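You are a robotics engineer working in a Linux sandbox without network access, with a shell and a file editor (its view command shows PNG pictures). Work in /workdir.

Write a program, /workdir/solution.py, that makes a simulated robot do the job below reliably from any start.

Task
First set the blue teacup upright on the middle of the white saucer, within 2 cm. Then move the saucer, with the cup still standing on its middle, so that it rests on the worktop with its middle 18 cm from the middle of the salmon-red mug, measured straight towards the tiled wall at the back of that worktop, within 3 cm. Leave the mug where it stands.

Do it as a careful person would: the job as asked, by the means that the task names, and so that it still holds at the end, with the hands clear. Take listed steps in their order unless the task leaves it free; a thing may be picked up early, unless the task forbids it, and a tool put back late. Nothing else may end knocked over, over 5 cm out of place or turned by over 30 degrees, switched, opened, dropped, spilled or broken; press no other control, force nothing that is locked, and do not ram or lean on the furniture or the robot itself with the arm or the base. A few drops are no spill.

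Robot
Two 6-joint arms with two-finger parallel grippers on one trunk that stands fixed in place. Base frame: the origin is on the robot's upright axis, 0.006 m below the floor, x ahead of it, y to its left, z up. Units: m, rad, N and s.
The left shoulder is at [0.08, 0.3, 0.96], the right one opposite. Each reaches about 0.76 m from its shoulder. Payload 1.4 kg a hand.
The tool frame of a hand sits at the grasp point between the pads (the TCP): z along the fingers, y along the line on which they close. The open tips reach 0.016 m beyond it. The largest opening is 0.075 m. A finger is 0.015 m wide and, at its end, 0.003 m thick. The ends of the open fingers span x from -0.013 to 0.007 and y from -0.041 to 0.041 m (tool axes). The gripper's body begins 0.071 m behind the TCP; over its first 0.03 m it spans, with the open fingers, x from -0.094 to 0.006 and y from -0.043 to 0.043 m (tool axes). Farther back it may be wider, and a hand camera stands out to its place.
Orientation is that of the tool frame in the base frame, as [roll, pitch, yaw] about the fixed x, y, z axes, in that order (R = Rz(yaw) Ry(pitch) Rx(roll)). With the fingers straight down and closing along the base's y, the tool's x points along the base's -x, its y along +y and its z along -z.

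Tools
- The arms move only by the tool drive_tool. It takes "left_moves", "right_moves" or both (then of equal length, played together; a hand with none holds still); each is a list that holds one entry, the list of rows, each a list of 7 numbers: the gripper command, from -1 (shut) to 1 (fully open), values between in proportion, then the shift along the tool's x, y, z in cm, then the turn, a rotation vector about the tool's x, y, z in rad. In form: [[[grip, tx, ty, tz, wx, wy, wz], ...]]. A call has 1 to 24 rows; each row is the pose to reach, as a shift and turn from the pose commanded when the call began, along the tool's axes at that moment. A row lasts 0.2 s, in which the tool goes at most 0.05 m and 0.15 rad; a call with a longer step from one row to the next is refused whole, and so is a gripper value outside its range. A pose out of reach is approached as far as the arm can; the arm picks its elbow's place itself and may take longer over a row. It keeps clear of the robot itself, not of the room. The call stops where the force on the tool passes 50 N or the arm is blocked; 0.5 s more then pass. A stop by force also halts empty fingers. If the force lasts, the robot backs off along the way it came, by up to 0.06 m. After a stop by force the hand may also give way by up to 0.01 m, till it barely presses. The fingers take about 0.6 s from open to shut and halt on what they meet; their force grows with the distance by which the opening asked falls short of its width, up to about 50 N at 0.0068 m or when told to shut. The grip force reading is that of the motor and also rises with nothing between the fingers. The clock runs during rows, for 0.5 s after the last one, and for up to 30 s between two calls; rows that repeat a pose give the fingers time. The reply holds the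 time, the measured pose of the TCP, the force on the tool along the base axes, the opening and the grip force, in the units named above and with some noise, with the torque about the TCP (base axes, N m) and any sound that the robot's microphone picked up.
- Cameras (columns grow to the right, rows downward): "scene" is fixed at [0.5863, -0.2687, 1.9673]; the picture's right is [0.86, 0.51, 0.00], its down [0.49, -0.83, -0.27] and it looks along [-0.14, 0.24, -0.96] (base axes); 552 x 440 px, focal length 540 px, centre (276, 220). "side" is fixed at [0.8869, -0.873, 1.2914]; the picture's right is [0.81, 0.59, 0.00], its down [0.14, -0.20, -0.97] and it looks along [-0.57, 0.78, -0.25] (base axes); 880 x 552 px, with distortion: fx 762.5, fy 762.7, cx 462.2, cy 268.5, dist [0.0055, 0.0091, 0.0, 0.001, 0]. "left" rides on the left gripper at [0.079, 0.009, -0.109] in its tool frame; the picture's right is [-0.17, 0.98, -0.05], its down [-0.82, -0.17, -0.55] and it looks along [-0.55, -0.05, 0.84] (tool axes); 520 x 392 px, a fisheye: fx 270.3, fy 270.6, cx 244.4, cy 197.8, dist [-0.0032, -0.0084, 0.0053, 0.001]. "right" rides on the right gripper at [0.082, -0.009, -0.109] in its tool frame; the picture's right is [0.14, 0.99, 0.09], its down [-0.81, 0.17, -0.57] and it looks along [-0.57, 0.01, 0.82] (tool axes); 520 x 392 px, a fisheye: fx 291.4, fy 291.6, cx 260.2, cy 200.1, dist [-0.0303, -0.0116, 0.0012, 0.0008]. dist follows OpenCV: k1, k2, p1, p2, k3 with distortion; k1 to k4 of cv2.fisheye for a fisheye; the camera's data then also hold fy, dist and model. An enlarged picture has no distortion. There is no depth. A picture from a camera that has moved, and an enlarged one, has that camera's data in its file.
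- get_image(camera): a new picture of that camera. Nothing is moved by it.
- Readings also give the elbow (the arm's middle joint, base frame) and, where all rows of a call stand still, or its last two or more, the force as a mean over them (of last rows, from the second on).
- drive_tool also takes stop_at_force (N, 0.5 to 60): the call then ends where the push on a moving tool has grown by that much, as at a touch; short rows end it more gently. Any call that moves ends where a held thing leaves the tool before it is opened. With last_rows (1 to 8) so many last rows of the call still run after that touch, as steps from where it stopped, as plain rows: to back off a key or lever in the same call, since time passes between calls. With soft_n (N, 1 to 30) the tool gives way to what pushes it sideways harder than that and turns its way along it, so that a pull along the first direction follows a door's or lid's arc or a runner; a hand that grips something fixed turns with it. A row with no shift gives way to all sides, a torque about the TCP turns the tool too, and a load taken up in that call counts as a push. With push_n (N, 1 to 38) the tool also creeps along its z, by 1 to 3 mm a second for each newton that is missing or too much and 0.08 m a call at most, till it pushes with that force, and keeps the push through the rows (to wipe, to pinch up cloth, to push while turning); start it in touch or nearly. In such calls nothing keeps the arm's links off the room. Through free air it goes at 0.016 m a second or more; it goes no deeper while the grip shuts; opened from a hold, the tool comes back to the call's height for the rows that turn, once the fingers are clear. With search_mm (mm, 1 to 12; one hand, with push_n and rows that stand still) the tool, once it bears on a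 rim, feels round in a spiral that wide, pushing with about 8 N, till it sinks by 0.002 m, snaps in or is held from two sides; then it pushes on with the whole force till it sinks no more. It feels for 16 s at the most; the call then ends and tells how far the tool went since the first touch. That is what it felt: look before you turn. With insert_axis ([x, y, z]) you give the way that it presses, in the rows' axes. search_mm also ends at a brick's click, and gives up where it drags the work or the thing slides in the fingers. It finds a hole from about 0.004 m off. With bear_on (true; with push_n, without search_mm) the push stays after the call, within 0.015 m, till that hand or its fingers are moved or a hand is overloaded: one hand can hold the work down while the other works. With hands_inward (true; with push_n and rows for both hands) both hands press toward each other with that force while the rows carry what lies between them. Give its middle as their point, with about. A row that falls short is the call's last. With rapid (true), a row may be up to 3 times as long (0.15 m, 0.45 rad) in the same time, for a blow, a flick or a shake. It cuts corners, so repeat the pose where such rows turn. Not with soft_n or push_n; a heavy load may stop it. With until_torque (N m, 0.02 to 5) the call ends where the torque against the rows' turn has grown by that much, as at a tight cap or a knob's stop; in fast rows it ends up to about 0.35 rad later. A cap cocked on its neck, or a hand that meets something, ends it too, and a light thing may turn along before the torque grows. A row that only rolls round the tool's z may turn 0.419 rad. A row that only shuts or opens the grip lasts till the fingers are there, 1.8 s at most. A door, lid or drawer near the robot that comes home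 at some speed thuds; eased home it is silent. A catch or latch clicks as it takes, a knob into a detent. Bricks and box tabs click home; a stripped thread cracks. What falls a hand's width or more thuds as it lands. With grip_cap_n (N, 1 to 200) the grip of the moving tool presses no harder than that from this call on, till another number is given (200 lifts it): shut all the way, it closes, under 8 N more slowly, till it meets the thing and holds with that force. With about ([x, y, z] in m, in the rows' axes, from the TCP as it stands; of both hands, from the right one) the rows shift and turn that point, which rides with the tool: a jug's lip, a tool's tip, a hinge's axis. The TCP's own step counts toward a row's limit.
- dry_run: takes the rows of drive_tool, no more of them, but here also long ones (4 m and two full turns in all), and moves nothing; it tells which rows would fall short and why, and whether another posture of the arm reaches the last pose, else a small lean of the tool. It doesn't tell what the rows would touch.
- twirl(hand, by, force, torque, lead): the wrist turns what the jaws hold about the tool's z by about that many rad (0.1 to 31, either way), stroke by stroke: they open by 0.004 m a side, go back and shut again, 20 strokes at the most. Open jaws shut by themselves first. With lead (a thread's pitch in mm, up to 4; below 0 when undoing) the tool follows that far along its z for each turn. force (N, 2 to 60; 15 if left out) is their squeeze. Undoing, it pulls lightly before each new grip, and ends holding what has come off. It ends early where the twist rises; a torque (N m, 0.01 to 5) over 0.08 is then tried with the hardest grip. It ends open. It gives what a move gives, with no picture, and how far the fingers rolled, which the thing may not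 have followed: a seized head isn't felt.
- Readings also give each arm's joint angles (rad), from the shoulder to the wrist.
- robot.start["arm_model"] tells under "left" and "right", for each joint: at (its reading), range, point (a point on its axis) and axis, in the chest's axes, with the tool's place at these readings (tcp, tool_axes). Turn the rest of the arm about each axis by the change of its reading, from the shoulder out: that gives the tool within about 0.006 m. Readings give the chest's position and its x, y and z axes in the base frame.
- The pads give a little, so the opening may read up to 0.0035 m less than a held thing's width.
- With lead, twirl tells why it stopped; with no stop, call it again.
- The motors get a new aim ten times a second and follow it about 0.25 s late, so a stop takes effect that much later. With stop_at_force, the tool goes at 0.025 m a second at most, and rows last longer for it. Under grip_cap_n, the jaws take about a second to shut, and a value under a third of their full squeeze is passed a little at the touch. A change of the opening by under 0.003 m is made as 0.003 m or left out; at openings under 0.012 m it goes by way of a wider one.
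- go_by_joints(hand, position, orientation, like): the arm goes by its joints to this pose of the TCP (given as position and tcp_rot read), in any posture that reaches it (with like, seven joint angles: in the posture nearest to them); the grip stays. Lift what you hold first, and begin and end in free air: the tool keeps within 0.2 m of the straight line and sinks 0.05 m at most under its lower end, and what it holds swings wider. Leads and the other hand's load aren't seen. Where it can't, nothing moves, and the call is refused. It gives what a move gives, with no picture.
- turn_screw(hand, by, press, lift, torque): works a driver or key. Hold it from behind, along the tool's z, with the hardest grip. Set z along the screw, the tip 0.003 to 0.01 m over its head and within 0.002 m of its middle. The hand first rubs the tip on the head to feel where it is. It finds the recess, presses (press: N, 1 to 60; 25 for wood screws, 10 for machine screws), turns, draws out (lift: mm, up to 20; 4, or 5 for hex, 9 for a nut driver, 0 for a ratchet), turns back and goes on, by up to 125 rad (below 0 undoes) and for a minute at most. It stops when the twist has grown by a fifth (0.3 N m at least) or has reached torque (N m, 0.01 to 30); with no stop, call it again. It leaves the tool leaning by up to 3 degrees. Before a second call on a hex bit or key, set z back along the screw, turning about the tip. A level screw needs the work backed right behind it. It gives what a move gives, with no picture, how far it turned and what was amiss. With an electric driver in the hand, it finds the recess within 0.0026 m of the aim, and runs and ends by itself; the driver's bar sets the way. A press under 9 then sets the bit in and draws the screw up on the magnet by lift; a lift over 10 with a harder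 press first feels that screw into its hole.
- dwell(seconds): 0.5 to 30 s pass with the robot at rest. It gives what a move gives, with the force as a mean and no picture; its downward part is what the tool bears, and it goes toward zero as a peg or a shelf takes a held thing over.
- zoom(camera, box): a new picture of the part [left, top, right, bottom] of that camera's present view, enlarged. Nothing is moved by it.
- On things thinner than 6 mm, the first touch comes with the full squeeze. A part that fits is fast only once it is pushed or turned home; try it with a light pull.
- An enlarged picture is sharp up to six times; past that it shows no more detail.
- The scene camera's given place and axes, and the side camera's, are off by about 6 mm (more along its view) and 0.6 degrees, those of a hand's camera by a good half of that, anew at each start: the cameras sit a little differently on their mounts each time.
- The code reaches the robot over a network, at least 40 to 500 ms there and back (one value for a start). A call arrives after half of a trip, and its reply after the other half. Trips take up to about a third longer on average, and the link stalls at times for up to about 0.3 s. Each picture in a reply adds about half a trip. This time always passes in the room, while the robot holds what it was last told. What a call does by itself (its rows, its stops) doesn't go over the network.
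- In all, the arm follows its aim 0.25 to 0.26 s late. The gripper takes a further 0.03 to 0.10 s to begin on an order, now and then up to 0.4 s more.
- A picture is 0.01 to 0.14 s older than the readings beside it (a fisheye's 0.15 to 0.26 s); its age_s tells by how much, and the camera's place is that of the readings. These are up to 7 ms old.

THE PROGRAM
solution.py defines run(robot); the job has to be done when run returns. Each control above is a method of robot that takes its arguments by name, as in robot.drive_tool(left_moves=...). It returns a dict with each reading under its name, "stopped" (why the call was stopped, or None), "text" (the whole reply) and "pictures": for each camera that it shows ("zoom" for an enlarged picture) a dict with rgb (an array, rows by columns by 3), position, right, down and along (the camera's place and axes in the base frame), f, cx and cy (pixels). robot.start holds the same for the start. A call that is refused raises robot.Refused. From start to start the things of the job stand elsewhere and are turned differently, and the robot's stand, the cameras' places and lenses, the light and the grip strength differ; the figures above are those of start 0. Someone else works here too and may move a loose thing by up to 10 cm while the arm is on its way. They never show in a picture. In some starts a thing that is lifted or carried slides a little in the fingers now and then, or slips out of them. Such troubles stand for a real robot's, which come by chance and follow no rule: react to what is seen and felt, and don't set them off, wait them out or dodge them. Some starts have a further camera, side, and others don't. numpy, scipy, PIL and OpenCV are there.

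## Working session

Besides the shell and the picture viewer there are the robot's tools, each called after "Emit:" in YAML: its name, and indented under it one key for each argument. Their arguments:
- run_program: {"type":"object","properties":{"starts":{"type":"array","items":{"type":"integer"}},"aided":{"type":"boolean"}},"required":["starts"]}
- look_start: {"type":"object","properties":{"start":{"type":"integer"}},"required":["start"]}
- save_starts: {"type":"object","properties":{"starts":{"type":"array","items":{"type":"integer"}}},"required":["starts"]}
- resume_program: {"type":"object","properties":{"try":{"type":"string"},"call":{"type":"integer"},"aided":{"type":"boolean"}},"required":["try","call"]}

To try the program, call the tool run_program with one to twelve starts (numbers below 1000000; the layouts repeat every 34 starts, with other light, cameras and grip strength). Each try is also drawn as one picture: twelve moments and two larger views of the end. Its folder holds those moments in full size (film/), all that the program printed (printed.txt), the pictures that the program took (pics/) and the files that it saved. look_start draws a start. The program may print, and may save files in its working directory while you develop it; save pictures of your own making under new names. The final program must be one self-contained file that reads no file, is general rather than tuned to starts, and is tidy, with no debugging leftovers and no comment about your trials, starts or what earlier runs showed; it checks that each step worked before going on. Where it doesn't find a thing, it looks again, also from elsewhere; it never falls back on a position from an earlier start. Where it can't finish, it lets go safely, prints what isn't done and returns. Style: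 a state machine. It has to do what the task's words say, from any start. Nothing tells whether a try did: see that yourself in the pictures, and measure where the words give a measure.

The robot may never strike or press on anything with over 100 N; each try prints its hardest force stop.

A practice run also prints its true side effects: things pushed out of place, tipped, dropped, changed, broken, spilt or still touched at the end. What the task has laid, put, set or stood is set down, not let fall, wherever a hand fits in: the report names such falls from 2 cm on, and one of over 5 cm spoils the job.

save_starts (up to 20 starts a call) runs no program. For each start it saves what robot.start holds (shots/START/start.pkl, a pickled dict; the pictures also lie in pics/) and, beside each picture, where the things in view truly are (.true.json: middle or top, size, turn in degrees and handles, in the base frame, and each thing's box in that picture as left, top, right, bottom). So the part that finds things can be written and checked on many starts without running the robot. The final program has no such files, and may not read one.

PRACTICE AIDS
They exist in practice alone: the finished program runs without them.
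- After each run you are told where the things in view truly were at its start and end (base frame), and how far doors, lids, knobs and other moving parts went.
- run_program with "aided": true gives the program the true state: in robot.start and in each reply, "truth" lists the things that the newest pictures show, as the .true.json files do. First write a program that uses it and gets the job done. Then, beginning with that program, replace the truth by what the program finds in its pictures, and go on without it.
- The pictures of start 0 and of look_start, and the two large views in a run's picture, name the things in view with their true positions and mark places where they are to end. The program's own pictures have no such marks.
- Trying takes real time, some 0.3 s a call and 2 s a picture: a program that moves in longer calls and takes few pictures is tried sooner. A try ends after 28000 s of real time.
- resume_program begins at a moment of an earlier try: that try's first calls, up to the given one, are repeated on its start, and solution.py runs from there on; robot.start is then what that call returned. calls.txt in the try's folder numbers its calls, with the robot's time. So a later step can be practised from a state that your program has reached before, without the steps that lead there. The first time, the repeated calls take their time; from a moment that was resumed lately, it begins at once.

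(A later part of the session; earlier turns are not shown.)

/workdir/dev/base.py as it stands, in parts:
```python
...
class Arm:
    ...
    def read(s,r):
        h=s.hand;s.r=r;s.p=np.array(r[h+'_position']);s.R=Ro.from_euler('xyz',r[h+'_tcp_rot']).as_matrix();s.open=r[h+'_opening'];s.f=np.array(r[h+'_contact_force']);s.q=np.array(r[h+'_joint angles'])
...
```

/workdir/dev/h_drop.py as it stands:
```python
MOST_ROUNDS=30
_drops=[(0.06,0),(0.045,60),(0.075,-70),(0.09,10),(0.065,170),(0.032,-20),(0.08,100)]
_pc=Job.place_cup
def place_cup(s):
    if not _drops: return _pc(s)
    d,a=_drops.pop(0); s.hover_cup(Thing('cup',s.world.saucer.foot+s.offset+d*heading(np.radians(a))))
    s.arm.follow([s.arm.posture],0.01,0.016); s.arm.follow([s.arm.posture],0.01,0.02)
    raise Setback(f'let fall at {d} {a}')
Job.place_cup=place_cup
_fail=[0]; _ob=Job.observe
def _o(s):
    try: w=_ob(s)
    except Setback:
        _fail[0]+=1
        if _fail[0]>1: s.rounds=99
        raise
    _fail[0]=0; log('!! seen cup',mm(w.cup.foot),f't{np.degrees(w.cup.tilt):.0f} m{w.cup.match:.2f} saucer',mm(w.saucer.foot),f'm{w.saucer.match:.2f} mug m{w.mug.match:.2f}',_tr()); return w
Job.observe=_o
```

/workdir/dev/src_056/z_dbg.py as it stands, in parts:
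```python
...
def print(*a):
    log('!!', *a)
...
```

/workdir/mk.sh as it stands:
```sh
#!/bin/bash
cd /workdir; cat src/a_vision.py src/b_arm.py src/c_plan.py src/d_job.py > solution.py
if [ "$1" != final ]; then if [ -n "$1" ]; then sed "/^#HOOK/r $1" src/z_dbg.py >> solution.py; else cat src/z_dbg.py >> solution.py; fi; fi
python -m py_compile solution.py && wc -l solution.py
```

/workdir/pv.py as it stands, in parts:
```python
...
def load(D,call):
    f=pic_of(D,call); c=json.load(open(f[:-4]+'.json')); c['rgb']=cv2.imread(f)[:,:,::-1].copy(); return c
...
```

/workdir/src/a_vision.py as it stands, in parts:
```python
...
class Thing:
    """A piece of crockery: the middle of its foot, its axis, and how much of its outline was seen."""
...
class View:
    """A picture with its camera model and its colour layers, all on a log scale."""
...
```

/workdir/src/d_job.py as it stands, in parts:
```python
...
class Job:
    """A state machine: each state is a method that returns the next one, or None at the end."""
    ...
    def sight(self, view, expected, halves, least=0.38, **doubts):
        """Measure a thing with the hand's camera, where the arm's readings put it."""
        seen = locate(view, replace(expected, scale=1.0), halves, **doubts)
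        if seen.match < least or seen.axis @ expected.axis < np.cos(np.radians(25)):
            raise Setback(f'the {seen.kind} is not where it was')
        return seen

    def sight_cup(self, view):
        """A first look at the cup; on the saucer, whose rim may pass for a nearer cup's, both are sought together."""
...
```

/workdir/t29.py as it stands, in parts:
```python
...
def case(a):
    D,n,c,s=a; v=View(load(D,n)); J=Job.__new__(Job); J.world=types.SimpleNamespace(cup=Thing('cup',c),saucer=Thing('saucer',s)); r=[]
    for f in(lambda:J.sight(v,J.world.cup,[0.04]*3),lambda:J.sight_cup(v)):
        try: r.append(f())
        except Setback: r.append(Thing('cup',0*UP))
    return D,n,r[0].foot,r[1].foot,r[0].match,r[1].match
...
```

```bash
cd /workdir && cat src/a_vision.py; cat src/z_dbg.py; cat t29.py; cat chk.py
```

```text
"""Set the teacup on the saucer, then slide the saucer to its place behind the mug."""
from dataclasses import dataclass, field, replace

import cv2
import numpy as np
from scipy import ndimage, sparse
from scipy.sparse.csgraph import dijkstra
from scipy.spatial.transform import Rotation

# ---------------------------------------------------------------- geometry

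UP = np.array([0.0, 0.0, 1.0])


def length(v):
    return np.linalg.norm(v, axis=-1)


def unit(v):
    return v / (length(v)[..., None] + 1e-12)


def flat(v):
    return v * [1, 1, 0]


def heading(angle):
    angle = np.asarray(angle, float)
    return np.stack([np.cos(angle), np.sin(angle), 0 * angle], -1)


def bearing(v):
    return np.arctan2(v[..., 1], v[..., 0])


def around(count):
    return heading(np.arange(count) * 2 * np.pi / count)


def turn(vector):
    return Rotation.from_rotvec(vector).as_matrix()


def turn_between(a, b):
    normal = np.cross(a, b)
    return turn(unit(normal) * np.arctan2(length(normal), a @ b))


def grid(centre, halves, step):
    ticks = [np.arange(-round(h / step), round(h / step) + 1) * step for h in halves]
    return centre + np.stack(np.meshgrid(*ticks, indexing='ij'), -1).reshape(-1, 3)


# ---------------------------------------------------------------- seeing the crockery

RIM = {'saucer': (0.0745, 0.0185), 'cup': (0.0415, 0.062), 'mug': (0.038, 0.095)}  # radius, height
WALL = {'cup': np.array([[0.0235, 0.007], [0.0305, 0.0145], [0.0365, 0.0235],
                         [0.0403, 0.034], [0.0418, 0.045], [0.0428, 0.060]]),
        'mug': np.array([[0.039, 0.01], [0.039, 0.09]])}
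HANDLE = {'cup': (0.05, 0.065, 0.05), 'mug': (0.06, 0.074, 0.06)}  # from radius, to radius, height
RIM_LAYER = {'saucer': 'light', 'cup': 'not blue', 'mug': 'not red'}
GLAZE = {'cup': 'blue', 'mug': 'red'}
EDGE_SPREAD = {'saucer': 1.5, 'cup': 1.5, 'mug': 2.2}  # in blur widths; the mug's rim shows a double edge
WELL_HEIGHT, CUP_FOOT, SAUCER_FOOT = 0.006, 0.022, 0.033


@dataclass
class Thing:
    """A piece of crockery: the middle of its foot, its axis, and how much of its outline was seen."""
    kind: str
    foot: np.ndarray
    axis: np.ndarray = field(default_factory=UP.copy)
    scale: float = 1.0
    match: float = 0.0
    handle: np.ndarray = None

    @property
    def lean(self):
        return turn_between(UP, self.axis)

    @property
    def tilt(self):
        return np.arccos(min(1.0, self.axis[2]))

    @property
    def mouth(self):
        return self.foot + self.scale * RIM[self.kind][1] * self.axis

    def place(self, points):
        return self.foot + self.scale * points @ self.lean.T


def cup_on(saucer):
    return Thing('cup', saucer.foot + WELL_HEIGHT * saucer.axis, saucer.axis)


def cup_skin():
    wall = np.r_[[[CUP_FOOT, 0]], WALL['cup']]
    return (around(24)[:, None] * wall[:, :1] + UP * wall[:, 1:]).reshape(-1, 3)


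class View:
    """A picture with its camera model and its colour layers, all on a log scale."""

    def __init__(self, picture, name=None):
        self.camera, self.name = picture, name
        self.eye = np.array(picture['position'], float)
        self.axes = np.array([picture[k] for k in ('right', 'down', 'along')], float)
        rgb = cv2.GaussianBlur(picture['rgb'].astype(np.float32), (0, 0), 0.7)
        r, g, b = np.log(rgb + 14).transpose(2, 0, 1)
        self.layers = {'light': g - np.percentile(g, 15), 'not blue': 1.7 * r - b, 'not red': 1.5 * g - 0.7 * r,
                       'blue': b - r - np.median(b - r), 'red': r - g - np.median(r - g)}
        self.layers['free'] = np.ones(r.shape, np.float32)
        self.size = np.array(r.shape[::-1])

    def ignore(self, cup):
        """Leave out the part of the picture that this cup covers."""
        pixels = self.project(cup.place(cup_skin() * [1.08, 1.08, 1.06])).clip(-1e4, 1e4).astype(np.int32)
        cv2.fillConvexPoly(self.layers['free'], cv2.convexHull(pixels), 0)

    def project(self, points):
        x, y, z = np.moveaxis((points - self.eye) @ self.axes.T, -1, 0)
        c = self.camera
        if c.get('model') == 'fisheye':
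            r = np.hypot(x, y) + 1e-9
            angle = np.arctan2(r, z)
            k = angle * np.polyval([*c['dist'][::-1], 1], np.minimum(angle, 1.3) ** 2) / r
        else:
            k = 1 / np.maximum(z, 1e-6)
        return np.stack([c['cx'] + c['f'] * x * k, c['cy'] + c.get('fy', c['f']) * y * k], -1) - 0.5

    def pixels_per_metre(self, point):
        return self.camera['f'] / length(point - self.eye)

    def frames(self, pixels):
        return ((pixels >= 0) & (pixels <= self.size - 1)).all(-1)

    def shows(self, pixels):
        return self.frames(pixels) & (self.sample('free', pixels) > 0.5)

    def sample(self, layer, pixels):
        where = [pixels[..., 1], pixels[..., 0]]
        return ndimage.map_coordinates(self.layers[layer], where, order=1, mode='nearest')


def outline(thing, eye):
    """The edges seen from eye, in the thing's own axes: (points, tangents, outward normals, layer)."""
    radius, height = RIM[thing.kind]
    out = around(72)
    edges = [(out * radius + UP * height, np.cross(UP, out), out, RIM_LAYER[thing.kind])]
    if thing.kind in WALL:
        wall, eye = WALL[thing.kind], (eye - thing.foot) @ thing.lean
        z = np.linspace(wall[0, 1] + 0.002, wall[-1, 1] - 0.002, 16)
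        r = np.interp(z, wall[:, 1], wall[:, 0])
        slope = np.gradient(r, z)
        cosine = (r + (eye[2] - z) * slope) / (length(flat(eye)) + 1e-9)
        seen = np.abs(cosine) < 0.95
        half = np.arccos(cosine[seen])
        z, r, slope = (np.tile(v[seen], 2)[:, None] for v in (z, r, slope))
        out = heading(bearing(eye) + np.r_[half, -half])
        points, normal = out * r + UP * z, unit(out - UP * slope)
        edges.append((points, unit(np.cross(normal, points - eye)), normal, GLAZE[thing.kind]))
    return edges


def contrast(view, thing, feet, gap, parts=2):
    """How well the thing's outline would stand out at each of these places, up to 1."""
    steps = []
    for points, _, out, layer in outline(thing, view.eye)[:parts]:
        inner, outer = (view.project(feet[:, None] + thing.place(points + s * out)[::2] - thing.foot)
                        for s in (-gap, gap))
        step = np.clip(view.sample(layer, inner) - view.sample(layer, outer), -0.2, 0.4) / 0.4
        steps.append(step * view.shows(inner))
    return np.concatenate(steps, 1).mean(1)


def fit(view, guess, shift=0.05, rise=0.05, lean=0.1, growth=1e-5):
    """Pull a guess onto the edges near it; shift, rise, lean and growth say how far it may be wrong."""
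    def posed(v):
        axis = guess.lean @ turn([v[3], v[4], 0])[:, 2]
        return replace(guess, foot=guess.foot + v[:3], axis=axis, scale=guess.scale + v[5])

    def miss(v):
        return ((view.project(posed(v).place(points)) - edge) * normal).sum(1)

    v = np.zeros(6)
    prior = 1 / np.square([shift, shift, rise, lean, lean, growth])
    density = view.pixels_per_metre(guess.foot)
    blur = max(0.6, 0.0005 * density)
    for share in (1, 0.7, 0.5, 0.35):
        points, edge, normal, good = edges_near(view, posed(v), max(2.0, 0.006 * share * density) + 1)
        for width in (4, 3, 2, 1.5, 1, 1):
            error = miss(v)
            slopes = np.stack([(miss(v + d) - error) / 1e-5 for d in np.eye(6) * 1e-5], 1)
            weight = good / (1 + (error / (blur * width * (0.6 + share))) ** 2) ** 2 / (2 * blur) ** 2
            v = v - np.linalg.solve(slopes.T @ (slopes * weight[:, None]) + np.diag(prior),
                                    slopes.T @ (weight * error) + prior * v)
    return replace(posed(v), match=float((good & (np.abs(miss(v)) < EDGE_SPREAD[guess.kind] * blur)).mean()))


def edges_near(view, thing, reach):
    """For each outline point, the strongest edge within reach pixels across the outline."""
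    steps = np.linspace(-reach, reach, 41)
    found = []
    for points, along, out, layer in outline(thing, view.eye):
        pixels, ahead, outside = (view.project(thing.place(points + 1e-4 * d)) for d in (0, along, out))
        normal = unit(ahead - pixels)[:, ::-1] * [1, -1]
        normal *= np.sign(((outside - pixels) * normal).sum(1))[:, None]
        inner, outer = (view.sample(layer, pixels[:, None] + (steps[:, None] + s) * normal[:, None])
                        for s in (-1.2, 1.2))
        best = (inner - outer).argmax(1)
        good = ((inner - outer).max(1) > 0.08) & (best > 0) & (best < len(steps) - 1) & view.shows(pixels)
        found.append((points, pixels + steps[best, None] * normal, normal, good))
    return [np.concatenate(column) for column in zip(*found)]


def glaze(view, thing, layer):
    """The strongest colour just outside the rim, and its direction: that of the handle."""
    inner, outer, height = HANDLE[thing.kind]
    out = around(60)
    spokes = out[:, None] * np.linspace(inner, outer, 4)[:, None] + UP * height
    strength = view.sample(layer, view.project(thing.place(spokes))).mean(1)
    return strength.max(), thing.lean @ out[strength.argmax()]


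def likeness(view, thing):
    """How well the colours in and around a rim suit its kind, up to 1."""
    radius, height = RIM[thing.kind]
    inside = view.project(thing.place(np.concatenate([around(24) * radius * s + UP * height for s in (0.7, 0.85)])))
    blue, red = view.sample('blue', inside), view.sample('red', inside)
    if thing.kind == 'saucer':
        return np.mean((view.sample('light', inside) > 0.6) & (np.hypot(blue, red) < 0.45))
    own, other = (glaze(view, thing, layer)[0] for layer in ('blue', 'red')[::1 if thing.kind == 'cup' else -1])
    return np.clip(own / 0.25, 0, 1) - 0.5 * (other > own + 0.1) - 1.5 * np.mean(blue > 0.3)


def search(view, guesses, feet):
    """Rims of the right colour, like one of the guesses and at one of these feet: (score, thing), the best first."""
    kind = guesses[0].kind
    coloured = view.layers[GLAZE[kind]] > 0.15 if kind in GLAZE else view.layers['light'] > 0.6
    promising = ndimage.maximum_filter(coloured, int(0.16 * view.pixels_per_metre(feet.mean(0))))
    found = []
    for guess in guesses:
        pixels = view.project(feet + guess.mouth)
        places = feet[ndimage.map_coordinates(promising, pixels.T[::-1], order=0)] + guess.foot
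        score = contrast(view, guess, places, 0.003, parts=1)
        for _ in range(min(12, len(places))):
            thing = replace(guess, foot=places[score.argmax()])
            found.append((score.max() + 0.5 * likeness(view, thing), thing))
            score[length(places - thing.foot) < 0.04] = -1
    found.sort(key=lambda pair: -pair[0])
    return found


def borne_out(view, thing):
    """The fitted thing, now with its handle, if its outline and its colours are right; else None."""
    if thing.match < 0.5 or likeness(view, thing) < 0.3:
        return None
    return replace(thing, handle=glaze(view, thing, GLAZE[thing.kind])[1]) if thing.kind in GLAZE else thing


def locate(view, guess, halves, lean=0.1, **doubts):
    """Fit a thing that lies within halves of the guess."""
    fits = []
    for sway in (0 * UP, *(lean * around(6))):
        thing = replace(guess, axis=turn(sway) @ guess.axis)
        for span, step, gap in ((halves, 0.005, 0.004), (np.minimum(halves, 0.008), 0.002, 0.002)):
            feet = grid(thing.foot, span, step)
            thing.foot = feet[contrast(view, thing, feet, gap).argmax()]
        fits.append(fit(view, thing, lean=lean, **doubts))
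        if fits[-1].match > 0.6:
            break
    return max(fits, key=lambda thing: thing.match)


# ---------------------------------------------------------------- seeing the worktop

def colours(view, pixels, tint):
    return np.stack([view.sample('light', pixels), tint * view.sample('blue', pixels),
                     3 * view.sample('red', pixels)], -1)


def front_edge(view, nearest):
    """The worktop's front edge, before the nearest thing: (a point on it, the way to the wall, its clarity)."""
    angles = np.radians(np.arange(-20, 20.1, 0.25))
    depths = np.arange(0.24, max(0.3, nearest[0] - 0.03), 0.0015)
    points = depths[:, None] * heading(0) + nearest[2] * UP
    scores = []
    for angle in angles:
        pixels = view.project(points[:, None] + np.arange(-0.5, 0.5, 0.008)[:, None] * heading(angle + np.pi / 2))
        seen, colour = view.shows(pixels), colours(view, pixels, 3)
        step = length(ndimage.uniform_filter1d(colour[2:] - colour[:-2], 7, axis=1))
        score = (np.sqrt(step) * seen[2:] * seen[:-2]).mean(1)
        scores.append(score - ndimage.uniform_filter1d(score, 15))
    a, d = np.unravel_index(np.argmax(scores * np.exp(6 * depths[1:-1])), np.shape(scores))
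    return points[d + 1], heading(angles[a]), scores[a][d]


def solid(mask):
    return ndimage.binary_fill_holes(ndimage.binary_closing(mask, iterations=3))


def off_colour(view, pixels, top):
    """Where the colour is not that of the bare worktop round about."""
    colour = colours(view, pixels, 2)
    usual = np.median(colour[top], 0)
    odd = length(colour - usual) > 0.35
    for _ in range(6):
        bare = (top & ~ndimage.binary_dilation(odd))[..., None] * 1.0
        ground = ((ndimage.gaussian_filter(colour * bare, (10, 10, 0)) + 0.01 * usual)
                  / (ndimage.gaussian_filter(bare, (10, 10, 0)) + 0.01))
        odd = ndimage.gaussian_filter(np.minimum(length(colour - ground), 0.5), 1.2) > 0.23
    return top & odd


def sharp_lines(view, pixels, top):
    """Where there is finer detail than on the bare worktop, which gives away glass and dark things."""
    light = view.layers['light']
    view.layers['detail'] = np.sqrt(ndimage.gaussian_filter((light - ndimage.gaussian_filter(light, 1.6)) ** 2, 2))
    detail = view.sample('detail', pixels)
    clear = top & (detail > max(0.045, 1.8 * np.median(detail[top])))
    faint = top & (detail > max(0.027, 2.4 * np.percentile(detail[top], 25)))
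    return ndimage.binary_dilation(clear, iterations=6, mask=faint)


class Clutter:
    """Maps of the worktop: 'any' other thing, 'slim' ones (likely to stand tall), and what stays 'unseen'."""
    CELL = 0.004
    TALLEST, BROAD = 0.32, 0.082

    def __init__(self, view, edge, back, things):
        self.eye, self.edge, self.back = view.eye, edge, back
        cells = grid(np.array([0.6, 0, edge[2]]), (0.4, 0.6, 0), self.CELL).reshape(201, 301, 3)
        self.corner = cells[0, 0]
        pixels = view.project(cells)
        shown = view.frames(pixels)
        top = shown & ((cells - edge) @ back > 0.012)
        apart = np.ones_like(top)
        for thing in things:
            for centre in np.linspace(2 * thing.foot - thing.mouth, thing.mouth, 7):  # with its mirror image
                apart &= length(cells - self.shadow(centre)) > max(RIM[thing.kind][0] + 0.014, 0.062)
                if thing.kind in HANDLE:
                    apart &= length(cells - self.shadow(centre + 0.055 * thing.handle)) > 0.04
        lines, odd = sharp_lines(view, pixels, top) & apart, solid(off_colour(view, pixels, top)) & apart
        lined = self.distance(ndimage.binary_fill_holes(self.distance(lines) < 0.013)) < -0.023
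        taken = ndimage.binary_opening(odd | lined, iterations=3)
        slivers = odd & lines & (self.distance(taken) > 0.03)  # of things that the picture's border cuts off
        self.gaps = {'unseen': self.distance(~shown), 'not bare': self.distance(taken | ~top | ~apart)}
        broad = self.distance(self.gaps['not bare'] < -self.BROAD) < self.BROAD + 0.01
        slim = ndimage.binary_opening(taken & ~broad, iterations=4)
        for kind, mask in (('any', taken), ('slim', slim)):
            cut_off = ~shown & (self.distance((mask | slivers) & (self.gaps['unseen'] < 0.015)) < 0.08)
            self.gaps[kind] = np.maximum(self.distance(mask | cut_off), -0.02)

    def distance(self, mask):
        if not mask.any():
            return np.ones(mask.shape)
        return (ndimage.distance_transform_edt(~mask) - ndimage.distance_transform_edt(mask)) * self.CELL

    def shadow(self, points):
        return self.eye + (points - self.eye) * ((self.eye[2] - self.edge[2]) / (self.eye[2] - points[..., 2:]))

    def gap(self, points, kind='any'):
        """How far the points are at least from whatever may stand there."""
        gaps = [ndimage.map_coordinates(self.gaps[name], np.moveaxis((p - self.corner) / self.CELL, -1, 0)[:2],
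                                        order=1, mode='nearest')
                for name, p in ((kind, points), ('not bare', self.shadow(points)))]
        beyond = points - self.edge
        return np.max([*gaps, -beyond @ self.back, beyond[..., 2] - self.TALLEST], 0)


# ======== development wrapper: logging only
import builtins, traceback, time
np.set_printoptions(precision=3, suppress=True, linewidth=200)
_log = open('log.txt', 'w')
def log(*a): builtins.print(*a, file=_log, flush=True)
def print(*a):
    log('!!', *a)
mm = lambda v: np.round(np.asarray(v) * 1000).astype(int)
TR = {}
def _body(t):
    y = np.radians(t['yaw']); o = 0.013 if t['name'] == 'teacup' else (t['size'][0] - t['size'][1]) / 2 * (t['name'] == 'mug')
    return np.array(t['centre']) - o * heading(y)
def _tr():
    return ' '.join(f"{n[0].upper()}{mm(_body(TR[n]))}y{TR[n]['yaw']:.0f}t{TR[n]['tilt']}" for n in ('teacup', 'saucer') if n in TR)
class _Robot:
    def __init__(s, r): s.r = r; s.start = r.start; s.Refused = r.Refused; s.n = 0; s.clock = 0
    def __getattr__(s, k):
        def call(**kw):
            s.n += 1
            rep = getattr(s.r, k)(**kw)
            s.clock = rep.get('clock', s.clock)
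            for t in rep.get('truth') or []: TR[t['name']] = t
            extra = [l for l in rep['text'].split('\n') if k == 'drive_tool' and not l.startswith(('left_', 'right_', 'chest', 'clock')) and 'allow a turn' not in l]
            if extra: log('     TEXT', str(extra)[:200])
            return rep
        return call
def _wrap(owner, name, after):
    f = owner[name] if isinstance(owner, dict) else getattr(owner, name)
    def g(*a, **k):
        r = f(*a, **k); after(r, *a, **k); return r
    g.__name__ = name
    owner.__setitem__(name, g) if isinstance(owner, dict) else setattr(owner, name, g)
_wrap(Arm, 'follow', lambda r, s, path, *a, **k: log(f'  {s.robot.n} go {mm(s.place)} err{mm(s.place - forward(s.hand, np.array(path[-1]))[0])} b{np.degrees(np.arccos(-s.axes[2, 2])):.0f} e{s.posture[2]:.2f} L{s.load:.1f} o{s.opening}', _tr()))
_wrap(Arm, 'shut', lambda r, s, f: log(f'  {s.robot.n} shut{f} {mm(s.place)} o{s.opening}', _tr()))
import sys
def _fitlog(r, *a, **k):
    if sys._getframe(2).f_code.co_name != 'locate': log(f'  {_R.n} fit {r.kind} {mm(r.foot)} ax{np.degrees(np.arcsin(r.axis[:2])).round(0)} s{r.scale:.3f} m{r.match:.2f}')
_wrap(globals(), 'fit', _fitlog); _wrap(globals(), 'locate', _fitlog)
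_wrap(globals(), 'search', lambda r, v, g, h: log(f'  {_R.n} search {g[0].kind}', [(round(float(a), 2), mm(b.foot[:2]).tolist()) for a, b in r[:3]]))
def _state(name):
    f = getattr(Job, name)
    def g(s):
        log(f'== {name} call {_R.n} t={_R.clock}', (s.arm.hand, s.side, round(float(np.degrees(s.toward))), round(float(np.degrees(s.grip.lean))) if name[0]=='s' else 0) if s.arm and name in ('pinch_cup','straddle_rim') else ''); return f(s)
    g.__name__ = name; setattr(Job, name, g)
for _n in 'survey reach_for_cup pinch_cup carry_cup place_cup reach_for_saucer straddle_rim pinch_saucer hook_saucer slide_saucer let_go withdraw put_cup_back'.split(): _state(_n)
#HOOK
def run(robot):
    global _R
    _R = _Robot(robot)
    if 'scene' not in (robot.start.get('pictures') or {}): _R.start = dict(robot.start, pictures={c: robot.get_image(camera=c)['pictures'][c] for c in ('scene', 'left', 'right')})
    try: Job(_R).run()
    except Exception: print('CRASH'); log(traceback.format_exc())
    if TR:
        c, s, m = (_body(TR[n]) for n in ('teacup', 'saucer', 'mug'))
        print(f"END cup {mm((c - s)[:2])} t{TR['teacup']['tilt']} saucer {mm((s - m - 0.18 * heading(np.radians(TR['mug']['yaw'] - 90)))[:2])} t={_R.clock}")
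from pv import *
import re,types
for f in 'a_vision b_arm c_plan d_job'.split(): exec(open(f'src/{f}.py').read())
np.set_printoptions(precision=3,suppress=True,linewidth=200)
class Free:
    mug=None
    def crowding(s,h,q,t): return np.zeros(len(q))
old=lambda h,q,s:within_limits(inverse(h,forward(h,q)[0]+s,forward(h,q)[1]))
for x in np.arange(0.40,0.82,0.03):
    cup=Thing('cup',np.array([x,-0.1,0.918]),handle=heading(-1.5)); _,q,t,l=plan_pinch(Free(),'right',-1,cup,np.radians(np.arange(-180,180,5)))
    p,a=forward('right',q)[:2]; o=out_of_cup(cup,a)
    print(f'x{x:.2f} lean{np.degrees(l):.0f}',[f"{1e3*length(forward('right',f('right',q,d*o))[0]-p-d*o):.0f}" for f in(old,shifted) for d in(.015,.035,.08)],f"lean at 35mm {np.degrees(np.arccos(-forward('right',shifted('right',q,.035*o))[1][2,2])):.0f}")
def case(a):
    D,n,c,s=a; v=View(load(D,n)); J=Job.__new__(Job); J.world=types.SimpleNamespace(cup=Thing('cup',c),saucer=Thing('saucer',s)); r=[]
    for f in(lambda:J.sight(v,J.world.cup,[0.04]*3),lambda:J.sight_cup(v)):
        try: r.append(f())
        except Setback: r.append(Thing('cup',0*UP))
    return D,n,r[0].foot,r[1].foot,r[0].match,r[1].match
A=[]
for f in sorted(glob.glob('runs/0[345]*/log.txt')):
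    D=f[:-8]; L=open(f).read().split('\n'); last={}; st=''; calls=open(D+'/calls.txt').read().strip().split('\n')
    k=len(calls)-max([int(m) for m in re.findall(r'^  (\d+) ',open(f).read(),re.M)] or [0])
    for l in L:
        if l.startswith('=='):
            st=l.split()[1]
            if st in('straddle_rim','pinch_cup') and len(last)==2 and length(flat(last['cup']-last['saucer']))<0.04 and calls[min(int(l.split()[3])+k,len(calls)-1)].endswith('get_image'): A.append((D,int(l.split()[3])+1+k,last['cup'],last['saucer']))
        m=re.match(r' +\d+ fit (cup|saucer) \[(.*?)\]',l)
        if m and st=='survey': last[m[1]]=np.array(m[2].split(),float)/1e3
A=[a for a in A if '059' not in a[0] or a[1]<215]
from multiprocessing import Pool
with Pool(2) as p: R=p.map(case,A)
for r in R:
    if length(r[2]-r[3])>0.004 or r[5]<0.45: print(*r)
print(len(R),'looks; mean match',np.mean([r[4:] for r in R],0))
import sys,numpy as np
# lines: start cupx cupy cupyaw saucerx saucery mugx mugy mugyaw (mm, degrees; from "truly, at the end")
h=lambda d:np.array([np.cos(np.radians(d)),np.sin(np.radians(d))]); n=np.linalg.norm
for l in sys.stdin:
    s,cx,cy,ca,sx,sy,mx,my,ma=map(int,l.split()); S=np.array([sx,sy]); C=np.array([cx,cy]); M=np.array([mx,my])
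    print(s,f'cup {n(C-13*h(ca)-S):.0f} (box {n(C-S):.0f}) saucer {n(M-20*h(ma)+180*h(ma-90)-S):.0f} (box {n(M+180*h(ma-90)-S):.0f})')
```

```bash
cd /workdir && python - <<'E'
s=open('t29.py').read()
s=s.replace("A=[a for a in A if '059' not in a[0] or a[1]<215]","A=[a for a in A if a[0][5:8] not in ('053','054','057','058','059')]\ndef safe(a):\n    try: return case(a)\n    except IndexError: return None")
s=s.replace("R=p.map(case,A)","R=[r for r in p.map(safe,A) if r]")
open('t29.py','w').write(s)
E
cat pv.py; timeout 550 python t29.py 2>&1 | tail -30; ./mk.sh dev/h_drop.py
```

```text
from lib import *
import sys
# pv.py W run:call ...   (call = number of the call, as in log.txt)
def pic_of(D,call):
    calls=[l.split() for l in open(D+'/calls.txt')]
    k=[int(c[0]) for c in calls if c[-1] in('get_image','zoom')].index(call)
    return [f for f in sorted(glob.glob(D+'/pics/*.png')) if '/000_' not in f][k]
def load(D,call):
    f=pic_of(D,call); c=json.load(open(f[:-4]+'.json')); c['rgb']=cv2.imread(f)[:,:,::-1].copy(); return c
if __name__=='__main__':
    W=int(sys.argv[1]); ims=[]
    for a in sys.argv[2:]:
        r,s,c=a.split(':'); i=cv2.imread(pic_of(f'runs/{r}_start{s}',int(c))); ims.append(cv2.resize(i,(W,int(W*i.shape[0]/i.shape[1])),interpolation=cv2.INTER_AREA))
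    cv2.imwrite('v/a.png',mont(ims,min(len(ims),1800//W),sys.argv[2:]))
x0.40 lean8 ['0', '0', '0', '0', '0', '0'] lean at 35mm 8
x0.43 lean8 ['0', '0', '0', '0', '0', '0'] lean at 35mm 8
x0.46 lean8 ['0', '0', '5', '0', '0', '0'] lean at 35mm 8
x0.49 lean8 ['0', '0', '25', '0', '0', '0'] lean at 35mm 8
x0.52 lean8 ['0', '0', '49', '0', '0', '0'] lean at 35mm 8
x0.55 lean8 ['6', '24', '23', '0', '0', '0'] lean at 35mm 12
x0.58 lean11 ['5', '6', '11', '0', '0', '0'] lean at 35mm 14
x0.61 lean17 ['0', '7', '21', '0', '0', '0'] lean at 35mm 19
x0.64 lean23 ['0', '5', '20', '0', '0', '0'] lean at 35mm 24
x0.67 lean29 ['0', '2', '13', '0', '0', '0'] lean at 35mm 30
x0.70 lean35 ['0', '0', '6', '0', '0', '0'] lean at 35mm 35
x0.73 lean42 ['0', '0', '0', '0', '0', '0'] lean at 35mm 42
x0.76 lean49 ['0', '0', '0', '0', '0', '0'] lean at 35mm 49
x0.79 lean57 ['0', '0', '0', '0', '0', '0'] lean at 35mm 57
runs/044_start29 113 [ 0.483 -0.048  0.932] [0. 0. 0.] 0.49038461538461536 0.0
65 looks; mean match [0.722 0.716]
1342 solution.py
```

```bash
cd /workdir && grep -nE '^  (10[0-9]|11[0-9]) |call 1[01][0-9] ' runs/044_start29/log.txt | cut -c1-170; cat > t31.py <<'E'
from pv import *
import types
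for f in 'a_vision b_arm c_plan d_job'.split(): exec(open(f'src/{f}.py').read())
f='runs/059_start272/pics/406_right.png'; c=json.load(open(f[:-4]+'.json')); c['rgb']=cv2.imread(f)[:,:,::-1].copy()
v=View(c); J=Job.__new__(Job); J.world=types.SimpleNamespace(cup=Thing('cup',np.array([.361,-.139,.941])),saucer=Thing('saucer',np.array([.378,-.131,.935])))
print(J.sight(v,J.world.cup,[0.04]*3)); print(J.sight_cup(v))
E
python t31.py
```

```text
165:  100 fit cup [492 -49 949] ax[-2. -1.] s1.000 m0.68
166:  100 fit saucer [490 -46 928] ax[-2. -1.] s1.000 m0.65
167:  101 go [449 -48 998] err[-1 -1 -1] b8 e0.73 L2.1 o0.0034 T[489 -45 960]y-80t1 S[491 -45 927]y-8t0
168:  102 go [449 -47 993] err[-1  0  0] b8 e0.76 L2.1 o0.0034 T[490 -45 955]y-80t1 S[491 -45 927]y-8t0
169:  103 go [449 -47 992] err[-1 -1  2] b9 e0.79 L0.0 o0.0034 T[490 -45 954]y-79t1 S[491 -45 927]y-8t0
170:  104 go [449 -48 994] err[-1 -2  1] b9 e0.77 L0.0 o0.0133 T[490 -44 954]y-79t0 S[491 -45 927]y-8t0
171:== let_go call 104 t=168.3 
172:  105 go [449 -49 994] err[0 0 0] b9 e0.77 L0.0 o0.0304 T[490 -44 954]y-79t0 S[491 -45 927]y-8t0
173:  106 go [ 466  -37 1043] err[ 1  0 -2] b15 e0.49 L0.0 o0.0304 T[490 -44 954]y-79t0 S[491 -45 927]y-8t0
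174:== withdraw call 106 t=172.1 
175:  107 go [ 189 -118 1069] err[-3 -1  1] b30 e1.82 L0.0 o0.0304 T[490 -44 954]y-79t0 S[491 -45 927]y-8t0
176:== survey call 108 t=176.8 
177:  109 search saucer [(1.49, [492, -40]), (0.8, [900, 76]), (0.59, [772, 484])]
178:  110 fit saucer [491 -41 926] ax[0. 0.] s1.000 m1.00
179:  110 fit saucer [491 -41 926] ax[0. 0.] s1.000 m1.00
180:  110 fit cup [490 -41 933] ax[0. 0.] s1.012 m0.97
181:  110 search mug [(1.37, [484, 168]), (1.24, [484, 168]), (1.21, [492, 288])]
182:  111 fit mug [486 171 926] ax[0. 0.] s0.930 m0.77
183:  111 fit mug [487 171 926] ax[0. 0.] s0.930 m0.78
185:== reach_for_saucer call 111 t=176.8 
186:  112 go [ 388  -35 1003] err[ 1  0 -3] b67 e2.13 L0.0 o0.0242 T[490 -44 954]y-79t0 S[491 -45 927]y-8t0
187:== straddle_rim call 112 t=185.2 ('right', -1, 0, 67)
188:  113 fit cup [483 -48 933] ax[-2. -1.] s1.000 m0.48
189:  113 fit saucer [484 -46 926] ax[-1. -3.] s1.000 m0.67
190:  114 go [383 -40 945] err[0 1 1] b68 e2.33 L0.0 o0.0242 T[490 -44 954]y-79t0 S[491 -45 927]y-8t0
191:  115 fit saucer [484 -49 925] ax[-1. -3.] s1.000 m0.54
192:  116 go [412 -44 945] err[-2  1  0] b68 e2.28 L0.0 o0.0242 T[490 -44 954]y-79t0 S[491 -45 927]y-8t0
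193:== pinch_saucer call 116 t=190.5 
194:  117 go [412 -44 946] err[-1  1  0] b68 e2.28 L0.0 o0.0086 T[490 -44 954]y-79t0 S[491 -45 927]y-8t0
195:  118 shut200 [412 -44 947] o0.0011 T[489 -45 955]y-80t2 S[491 -46 928]y-9t2
196:  119 fit saucer [484 -50 927] ax[-2. -5.] s1.000 m0.46
197:== slide_saucer call 119 t=192.7 
Thing(kind='cup', foot=array([ 0.36988818, -0.17562893,  0.98391278]), axis=array([ 0.02642118, -0.02944283,  0.99921721]), scale=np.float64(1.0000000000417804), match=0.75, handle=None)
Thing(kind='cup', foot=array([ 0.35744411, -0.13421333,  0.92070457]), axis=array([ 0.05699677, -0.01545081,  0.9982548 ]), scale=np.float64(0.9999999999773098), match=0.8522727272727273, handle=None)
```

Emit:
resume_program:
  try: "056_start272"
  call: 25
  aided: true

```text
start 272: the program ran to its end; ended at 199 s after 99 calls; force stops 0; side effects: teacup tipped; teacup was let fall 3 cm into its place; picture: runs/060_start272/film.png
truly, at the start (base frame, m): teacup middle [0.66, -0.175, 0.946], turned -86.0 degrees; saucer middle [0.477, -0.122, 0.925], turned -28.0 degrees; deep worktop top [0.881, -0.154, 0.916], turned -97.0 degrees; lid middle [0.403, -0.345, 1.01], turned -160.0 degrees; spice jar middle [0.403, -0.345, 0.965], turned -160.0 degrees; squash bottle middle [0.545, 0.195, 1.029], turned -151.0 degrees; squash bottle cap middle [0.545, 0.195, 1.139], turned -151.0 degrees; mug middle [0.473, 0.029, 0.961], turned 83.0 degrees; teaspoon middle [0.571, -0.545, 0.923], turned 34.0 degrees; top drawer unit drawer middle [0.526, -0.446, 0.784], slid to 0.0 (shut 0.0, open 0.475); trivet middle [0.61, -0.384, 0.924], turned -37.0 degrees
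truly, at the end (base frame, m): teacup middle [0.58, -0.141, 0.944], turned -71.0 degrees; saucer middle [0.462, -0.12, 0.925], turned -30.0 degrees; deep worktop top [0.881, -0.154, 0.916], turned -97.0 degrees; lid middle [0.403, -0.345, 1.01], turned -160.0 degrees; spice jar middle [0.403, -0.345, 0.965], turned -160.0 degrees; squash bottle middle [0.545, 0.195, 1.029], turned -151.0 degrees; squash bottle cap middle [0.545, 0.195, 1.139], turned -151.0 degrees; mug middle [0.473, 0.029, 0.961], turned 83.0 degrees; trivet middle [0.61, -0.384, 0.924], turned -37.0 degrees; top drawer unit drawer middle [0.526, -0.446, 0.784], slid to 0.0 (shut 0.0, open 0.475); teaspoon middle [0.571, -0.545, 0.923], turned 34.0 degrees
truly, parts that move: top drawer unit drawer slides from 0 (shut) to 475 (open) mm: 0 at the start, 0 to 0 on the way, 0 at the end; second drawer unit drawer slides from 0 (shut) to 475 (open) mm: 0 at the start, 0 to 0 on the way, 0 at the end
```

```bash
cd /workdir && grep -E '!!|Error' runs/060*/log.txt | cut -c1-220; tail -50 runs/060*/log.txt | cut -c1-170
```

```text
!! seen cup [ 552 -143  934] t0 m0.59 saucer [ 478 -132  935] m0.85 mug m0.82 T[ 549 -130  948]y-64t8 S[ 482 -124  938]y-29t25
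!! place_cup: let fall at 0.06 0
!! survey: no camera shows the cup
!! survey: no camera shows the cup
!! Not done: the cup does not stand on the middle of the saucer.
!! END cup [114  -9] t58 saucer [-187 -109] t=198.6
  73 search mug [(1.39, [468, 0]), (1.3, [464, 0]), (1.01, [516, 156])]
  74 fit mug [470   2 935] ax[0. 0.] s0.972 m0.80
  74 fit mug [470   2 935] ax[0. 0.] s0.972 m0.81
  75 go [ 250 -196 1236] err[3 1 0] b50 e0.89 L0.0 o0.0315 T[ 576 -129  944]y-71t58 S[ 462 -120  925]y-30t0
  76 search saucer [(1.07, [456, -128]), (1.03, [480, -116]), (0.97, [424, -140])]
  77 fit saucer [ 452 -127  909] ax[2. 1.] s1.000 m0.76
  77 fit saucer [ 452 -127  909] ax[2. 1.] s1.000 m0.76
  77 fit cup [ 414 -134  915] ax[2. 1.] s1.000 m0.12
  77 search cup [(1.03, [608, 252]), (0.95, [560, 204]), (0.87, [436, -148])]
  78 fit cup [604 251 898] ax[2. 1.] s0.999 m0.12
  78 fit cup [602 254 898] ax[2. 1.] s0.999 m0.12
  79 fit cup [561 205 900] ax[2. 1.] s1.000 m0.13
  79 fit cup [561 206 900] ax[2. 1.] s1.002 m0.12
  80 fit cup [ 429 -151  910] ax[2. 1.] s1.000 m0.11
  80 fit cup [ 429 -151  910] ax[2. 1.] s1.001 m0.11
  80 search cup [(1.23, [920, -312]), (1.23, [636, 216]), (1.2, [916, -292])]
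  81 fit cup [ 889 -317  916] ax[-44.   4.] s0.998 m0.31
  81 fit cup [ 882 -318  917] ax[-43.   5.] s1.000 m0.26
  82 fit cup [636 208 918] ax[-59.   9.] s1.000 m0.19
  82 fit cup [637 209 917] ax[-59.   9.] s1.000 m0.20
  83 fit cup [ 954 -307  918] ax[-68. -10.] s0.998 m0.22
  83 fit cup [ 961 -311  918] ax[-72.  -7.] s0.998 m0.24
  83 search mug [(1.24, [452, -4]), (1.19, [464, 8]), (1.15, [444, -12])]
  84 fit mug [457   2 907] ax[2. 1.] s0.968 m0.70
  84 fit mug [457   2 907] ax[2. 1.] s0.967 m0.70
  86 go [ 249  195 1236] err[ 1 -3 -1] b50 e0.89 L0.0 o0.075 T[ 576 -129  944]y-71t58 S[ 462 -120  925]y-30t0
  87 search saucer [(1.38, [456, -104]), (0.94, [440, -72]), (0.78, [416, -48])]
  88 fit saucer [455 -99 892] ax[ 0. -3.] s1.000 m0.88
  88 fit saucer [455 -99 892] ax[ 0. -3.] s1.000 m0.88
  88 fit cup [429 -51 898] ax[ 0. -3.] s0.999 m0.14
  88 search cup [(0.94, [632, 204]), (0.91, [692, 220]), (0.87, [476, 224])]
  89 fit cup [637 203 905] ax[ 0. -3.] s1.002 m0.15
  89 fit cup [637 202 905] ax[ 0. -3.] s1.002 m0.13
  90 fit cup [693 217 905] ax[ 0. -3.] s0.996 m0.09
  90 fit cup [694 217 904] ax[ 0. -3.] s0.994 m0.09
  91 fit cup [481 222 906] ax[ 0. -3.] s0.992 m0.26
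  91 fit cup [483 222 905] ax[ 0. -3.] s0.982 m0.29
  91 search cup [(1.18, [900, -300]), (1.18, [688, 208]), (1.17, [844, -360])]
  92 fit cup [ 947 -333  902] ax[-77.   4.] s1.000 m0.22
  92 fit cup [ 962 -346  901] ax[-84.   4.] s0.999 m0.26
  93 fit cup [681 213 915] ax[-22.  -4.] s0.999 m0.20
  93 fit cup [678 213 916] ax[-21.  -3.] s1.000 m0.23
  94 fit cup [ 844 -355  896] ax[ 1. 55.] s0.998 m0.29
  94 fit cup [ 846 -357  895] ax[ 1. 55.] s0.996 m0.29
  94 search mug [(1.19, [464, 36]), (1.11, [476, 224]), (1.08, [444, 228])]
  95 fit mug [468  31 898] ax[ 0. -3.] s0.971 m0.84
  95 fit mug [468  32 898] ax[ 0. -3.] s0.971 m0.84
!! survey: no camera shows the cup
!! Not done: the cup does not stand on the middle of the saucer.
!! END cup [114  -9] t58 saucer [-187 -109] t=198.6
```

View /workdir/runs/060_start272/film.png

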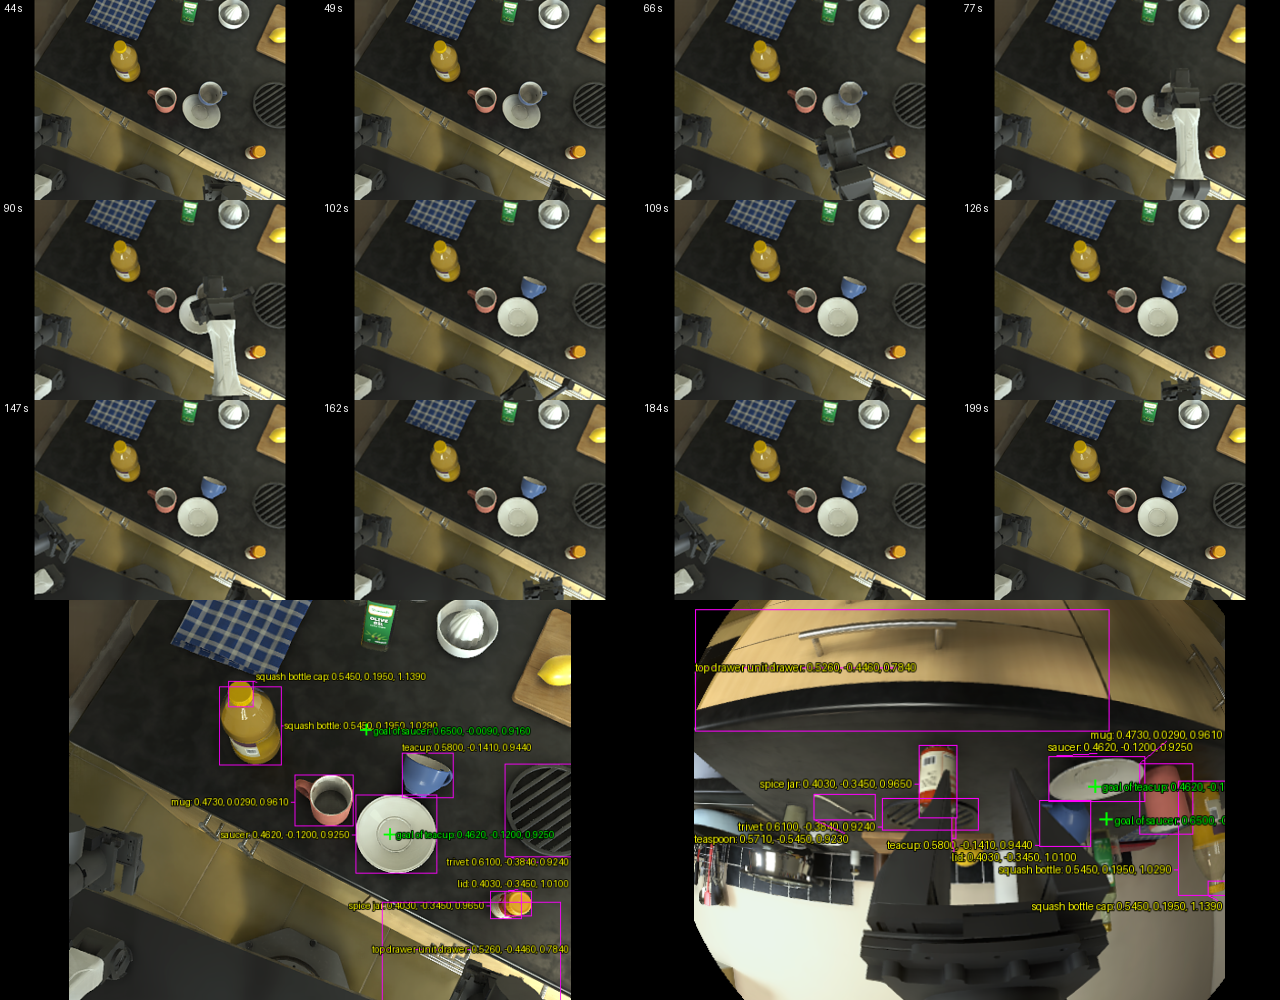

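```bash
cd /workdir && awk '/let fall at/{f=1} f' runs/060*/log.txt | head -40 | cut -c1-170; ls runs/060*/pics | head -40 | tr '\n' ' '; grep -l LYING t*.py
```

```text
!! place_cup: let fall at 0.06 0
== let_go call 30 t=93.8 
  31 go [ 527 -157 1023] err[0 1 0] b17 e0.75 L0.0 o0.0315 T[ 576 -129  944]y-71t58 S[ 462 -120  925]y-30t0
  32 go [ 529 -165 1067] err[2 0 0] b18 e0.45 L0.0 o0.0315 T[ 576 -129  944]y-71t58 S[ 462 -120  925]y-30t0
== withdraw call 32 t=98.1 
  33 go [ 266 -205 1070] err[-1  3  1] b30 e1.82 L0.0 o0.0315 T[ 576 -129  944]y-71t58 S[ 462 -120  925]y-30t0
== survey call 34 t=103.2 
  35 search saucer [(1.5, [460, -128]), (0.88, [924, -120]), (0.68, [740, 268])]
  36 fit saucer [ 462 -129  935] ax[0. 0.] s1.000 m1.00
  36 fit saucer [ 462 -129  935] ax[0. 0.] s1.000 m1.00
  36 fit cup [455 -96 941] ax[-0.  1.] s1.001 m0.14
  36 search cup [(0.86, [612, 252]), (0.85, [712, 276]), (0.85, [716, 340])]
  37 fit cup [611 250 935] ax[-0.  0.] s1.001 m0.12
  37 fit cup [611 250 935] ax[-0.  0.] s1.001 m0.14
  38 fit cup [713 279 934] ax[-0.  0.] s0.999 m0.14
  38 fit cup [714 280 934] ax[0. 0.] s0.998 m0.14
  39 fit cup [718 342 934] ax[-0.  0.] s0.999 m0.12
  39 fit cup [717 343 935] ax[0. 0.] s1.000 m0.17
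  39 search cup [(1.15, [600, 204]), (1.13, [664, 220]), (1.1, [596, 292])]
  40 fit cup [603 201 946] ax[10. 27.] s1.002 m0.19
  40 fit cup [602 201 946] ax[11. 26.] s1.001 m0.18
  41 fit cup [663 221 955] ax[-42.  25.] s0.999 m0.32
  41 fit cup [662 222 954] ax[-41.  23.] s0.995 m0.29
  42 fit cup [592 289 955] ax[ 26. -40.] s1.001 m0.25
  42 fit cup [594 287 955] ax[ 20. -38.] s1.000 m0.29
  42 search mug [(1.39, [468, 0]), (1.3, [464, 0]), (1.0, [516, 156])]
  43 fit mug [470   2 935] ax[0. 0.] s0.972 m0.83
  43 fit mug [470   3 935] ax[0. 0.] s0.970 m0.78
  44 go [ 249 -193 1233] err[ 1  4 -4] b50 e0.91 L0.0 o0.0315 T[ 576 -129  944]y-71t58 S[ 462 -120  925]y-30t0
  45 search saucer [(1.11, [452, -124]), (1.04, [480, -116]), (0.99, [424, -140])]
  46 fit saucer [ 453 -127  909] ax[2. 1.] s1.000 m0.81
  46 fit saucer [ 453 -127  909] ax[2. 1.] s1.000 m0.81
  46 fit cup [ 422 -154  915] ax[2. 0.] s1.000 m0.13
  46 search cup [(1.02, [612, 252]), (0.94, [560, 200]), (0.81, [744, -152])]
  47 fit cup [615 255 898] ax[2. 1.] s0.998 m0.12
  47 fit cup [614 252 898] ax[2. 1.] s0.998 m0.12
  48 fit cup [557 198 900] ax[2. 1.] s0.999 m0.16
  48 fit cup [557 199 900] ax[2. 1.] s0.998 m0.19
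  49 fit cup [ 745 -152  901] ax[2. 1.] s1.003 m0.28
  49 fit cup [ 743 -153  902] ax[2. 1.] s1.007 m0.30
035_scene.json 035_scene.png 036_left.json 036_left.png 037_right.json 037_right.png 040_scene.json 040_scene.png 041_zoom.json 041_zoom.png 042_zoom.json 042_zoom.png 043_zoom.json 043_zoom.png 044_zoom.json 044_zoom.png 046_zoom.json 046_zoom.png 047_zoom.json 047_zoom.png 048_zoom.json 048_zoom.png 049_zoom.json 049_zoom.png 053_right.json 053_right.png 056_right.json 056_right.png 066_right.json 066_right.png 069_right.json 069_right.png 080_scene.json 080_scene.png 081_zoom.json 081_zoom.png 082_zoom.json 082_zoom.png 083_zoom.json 083_zoom.png 
```

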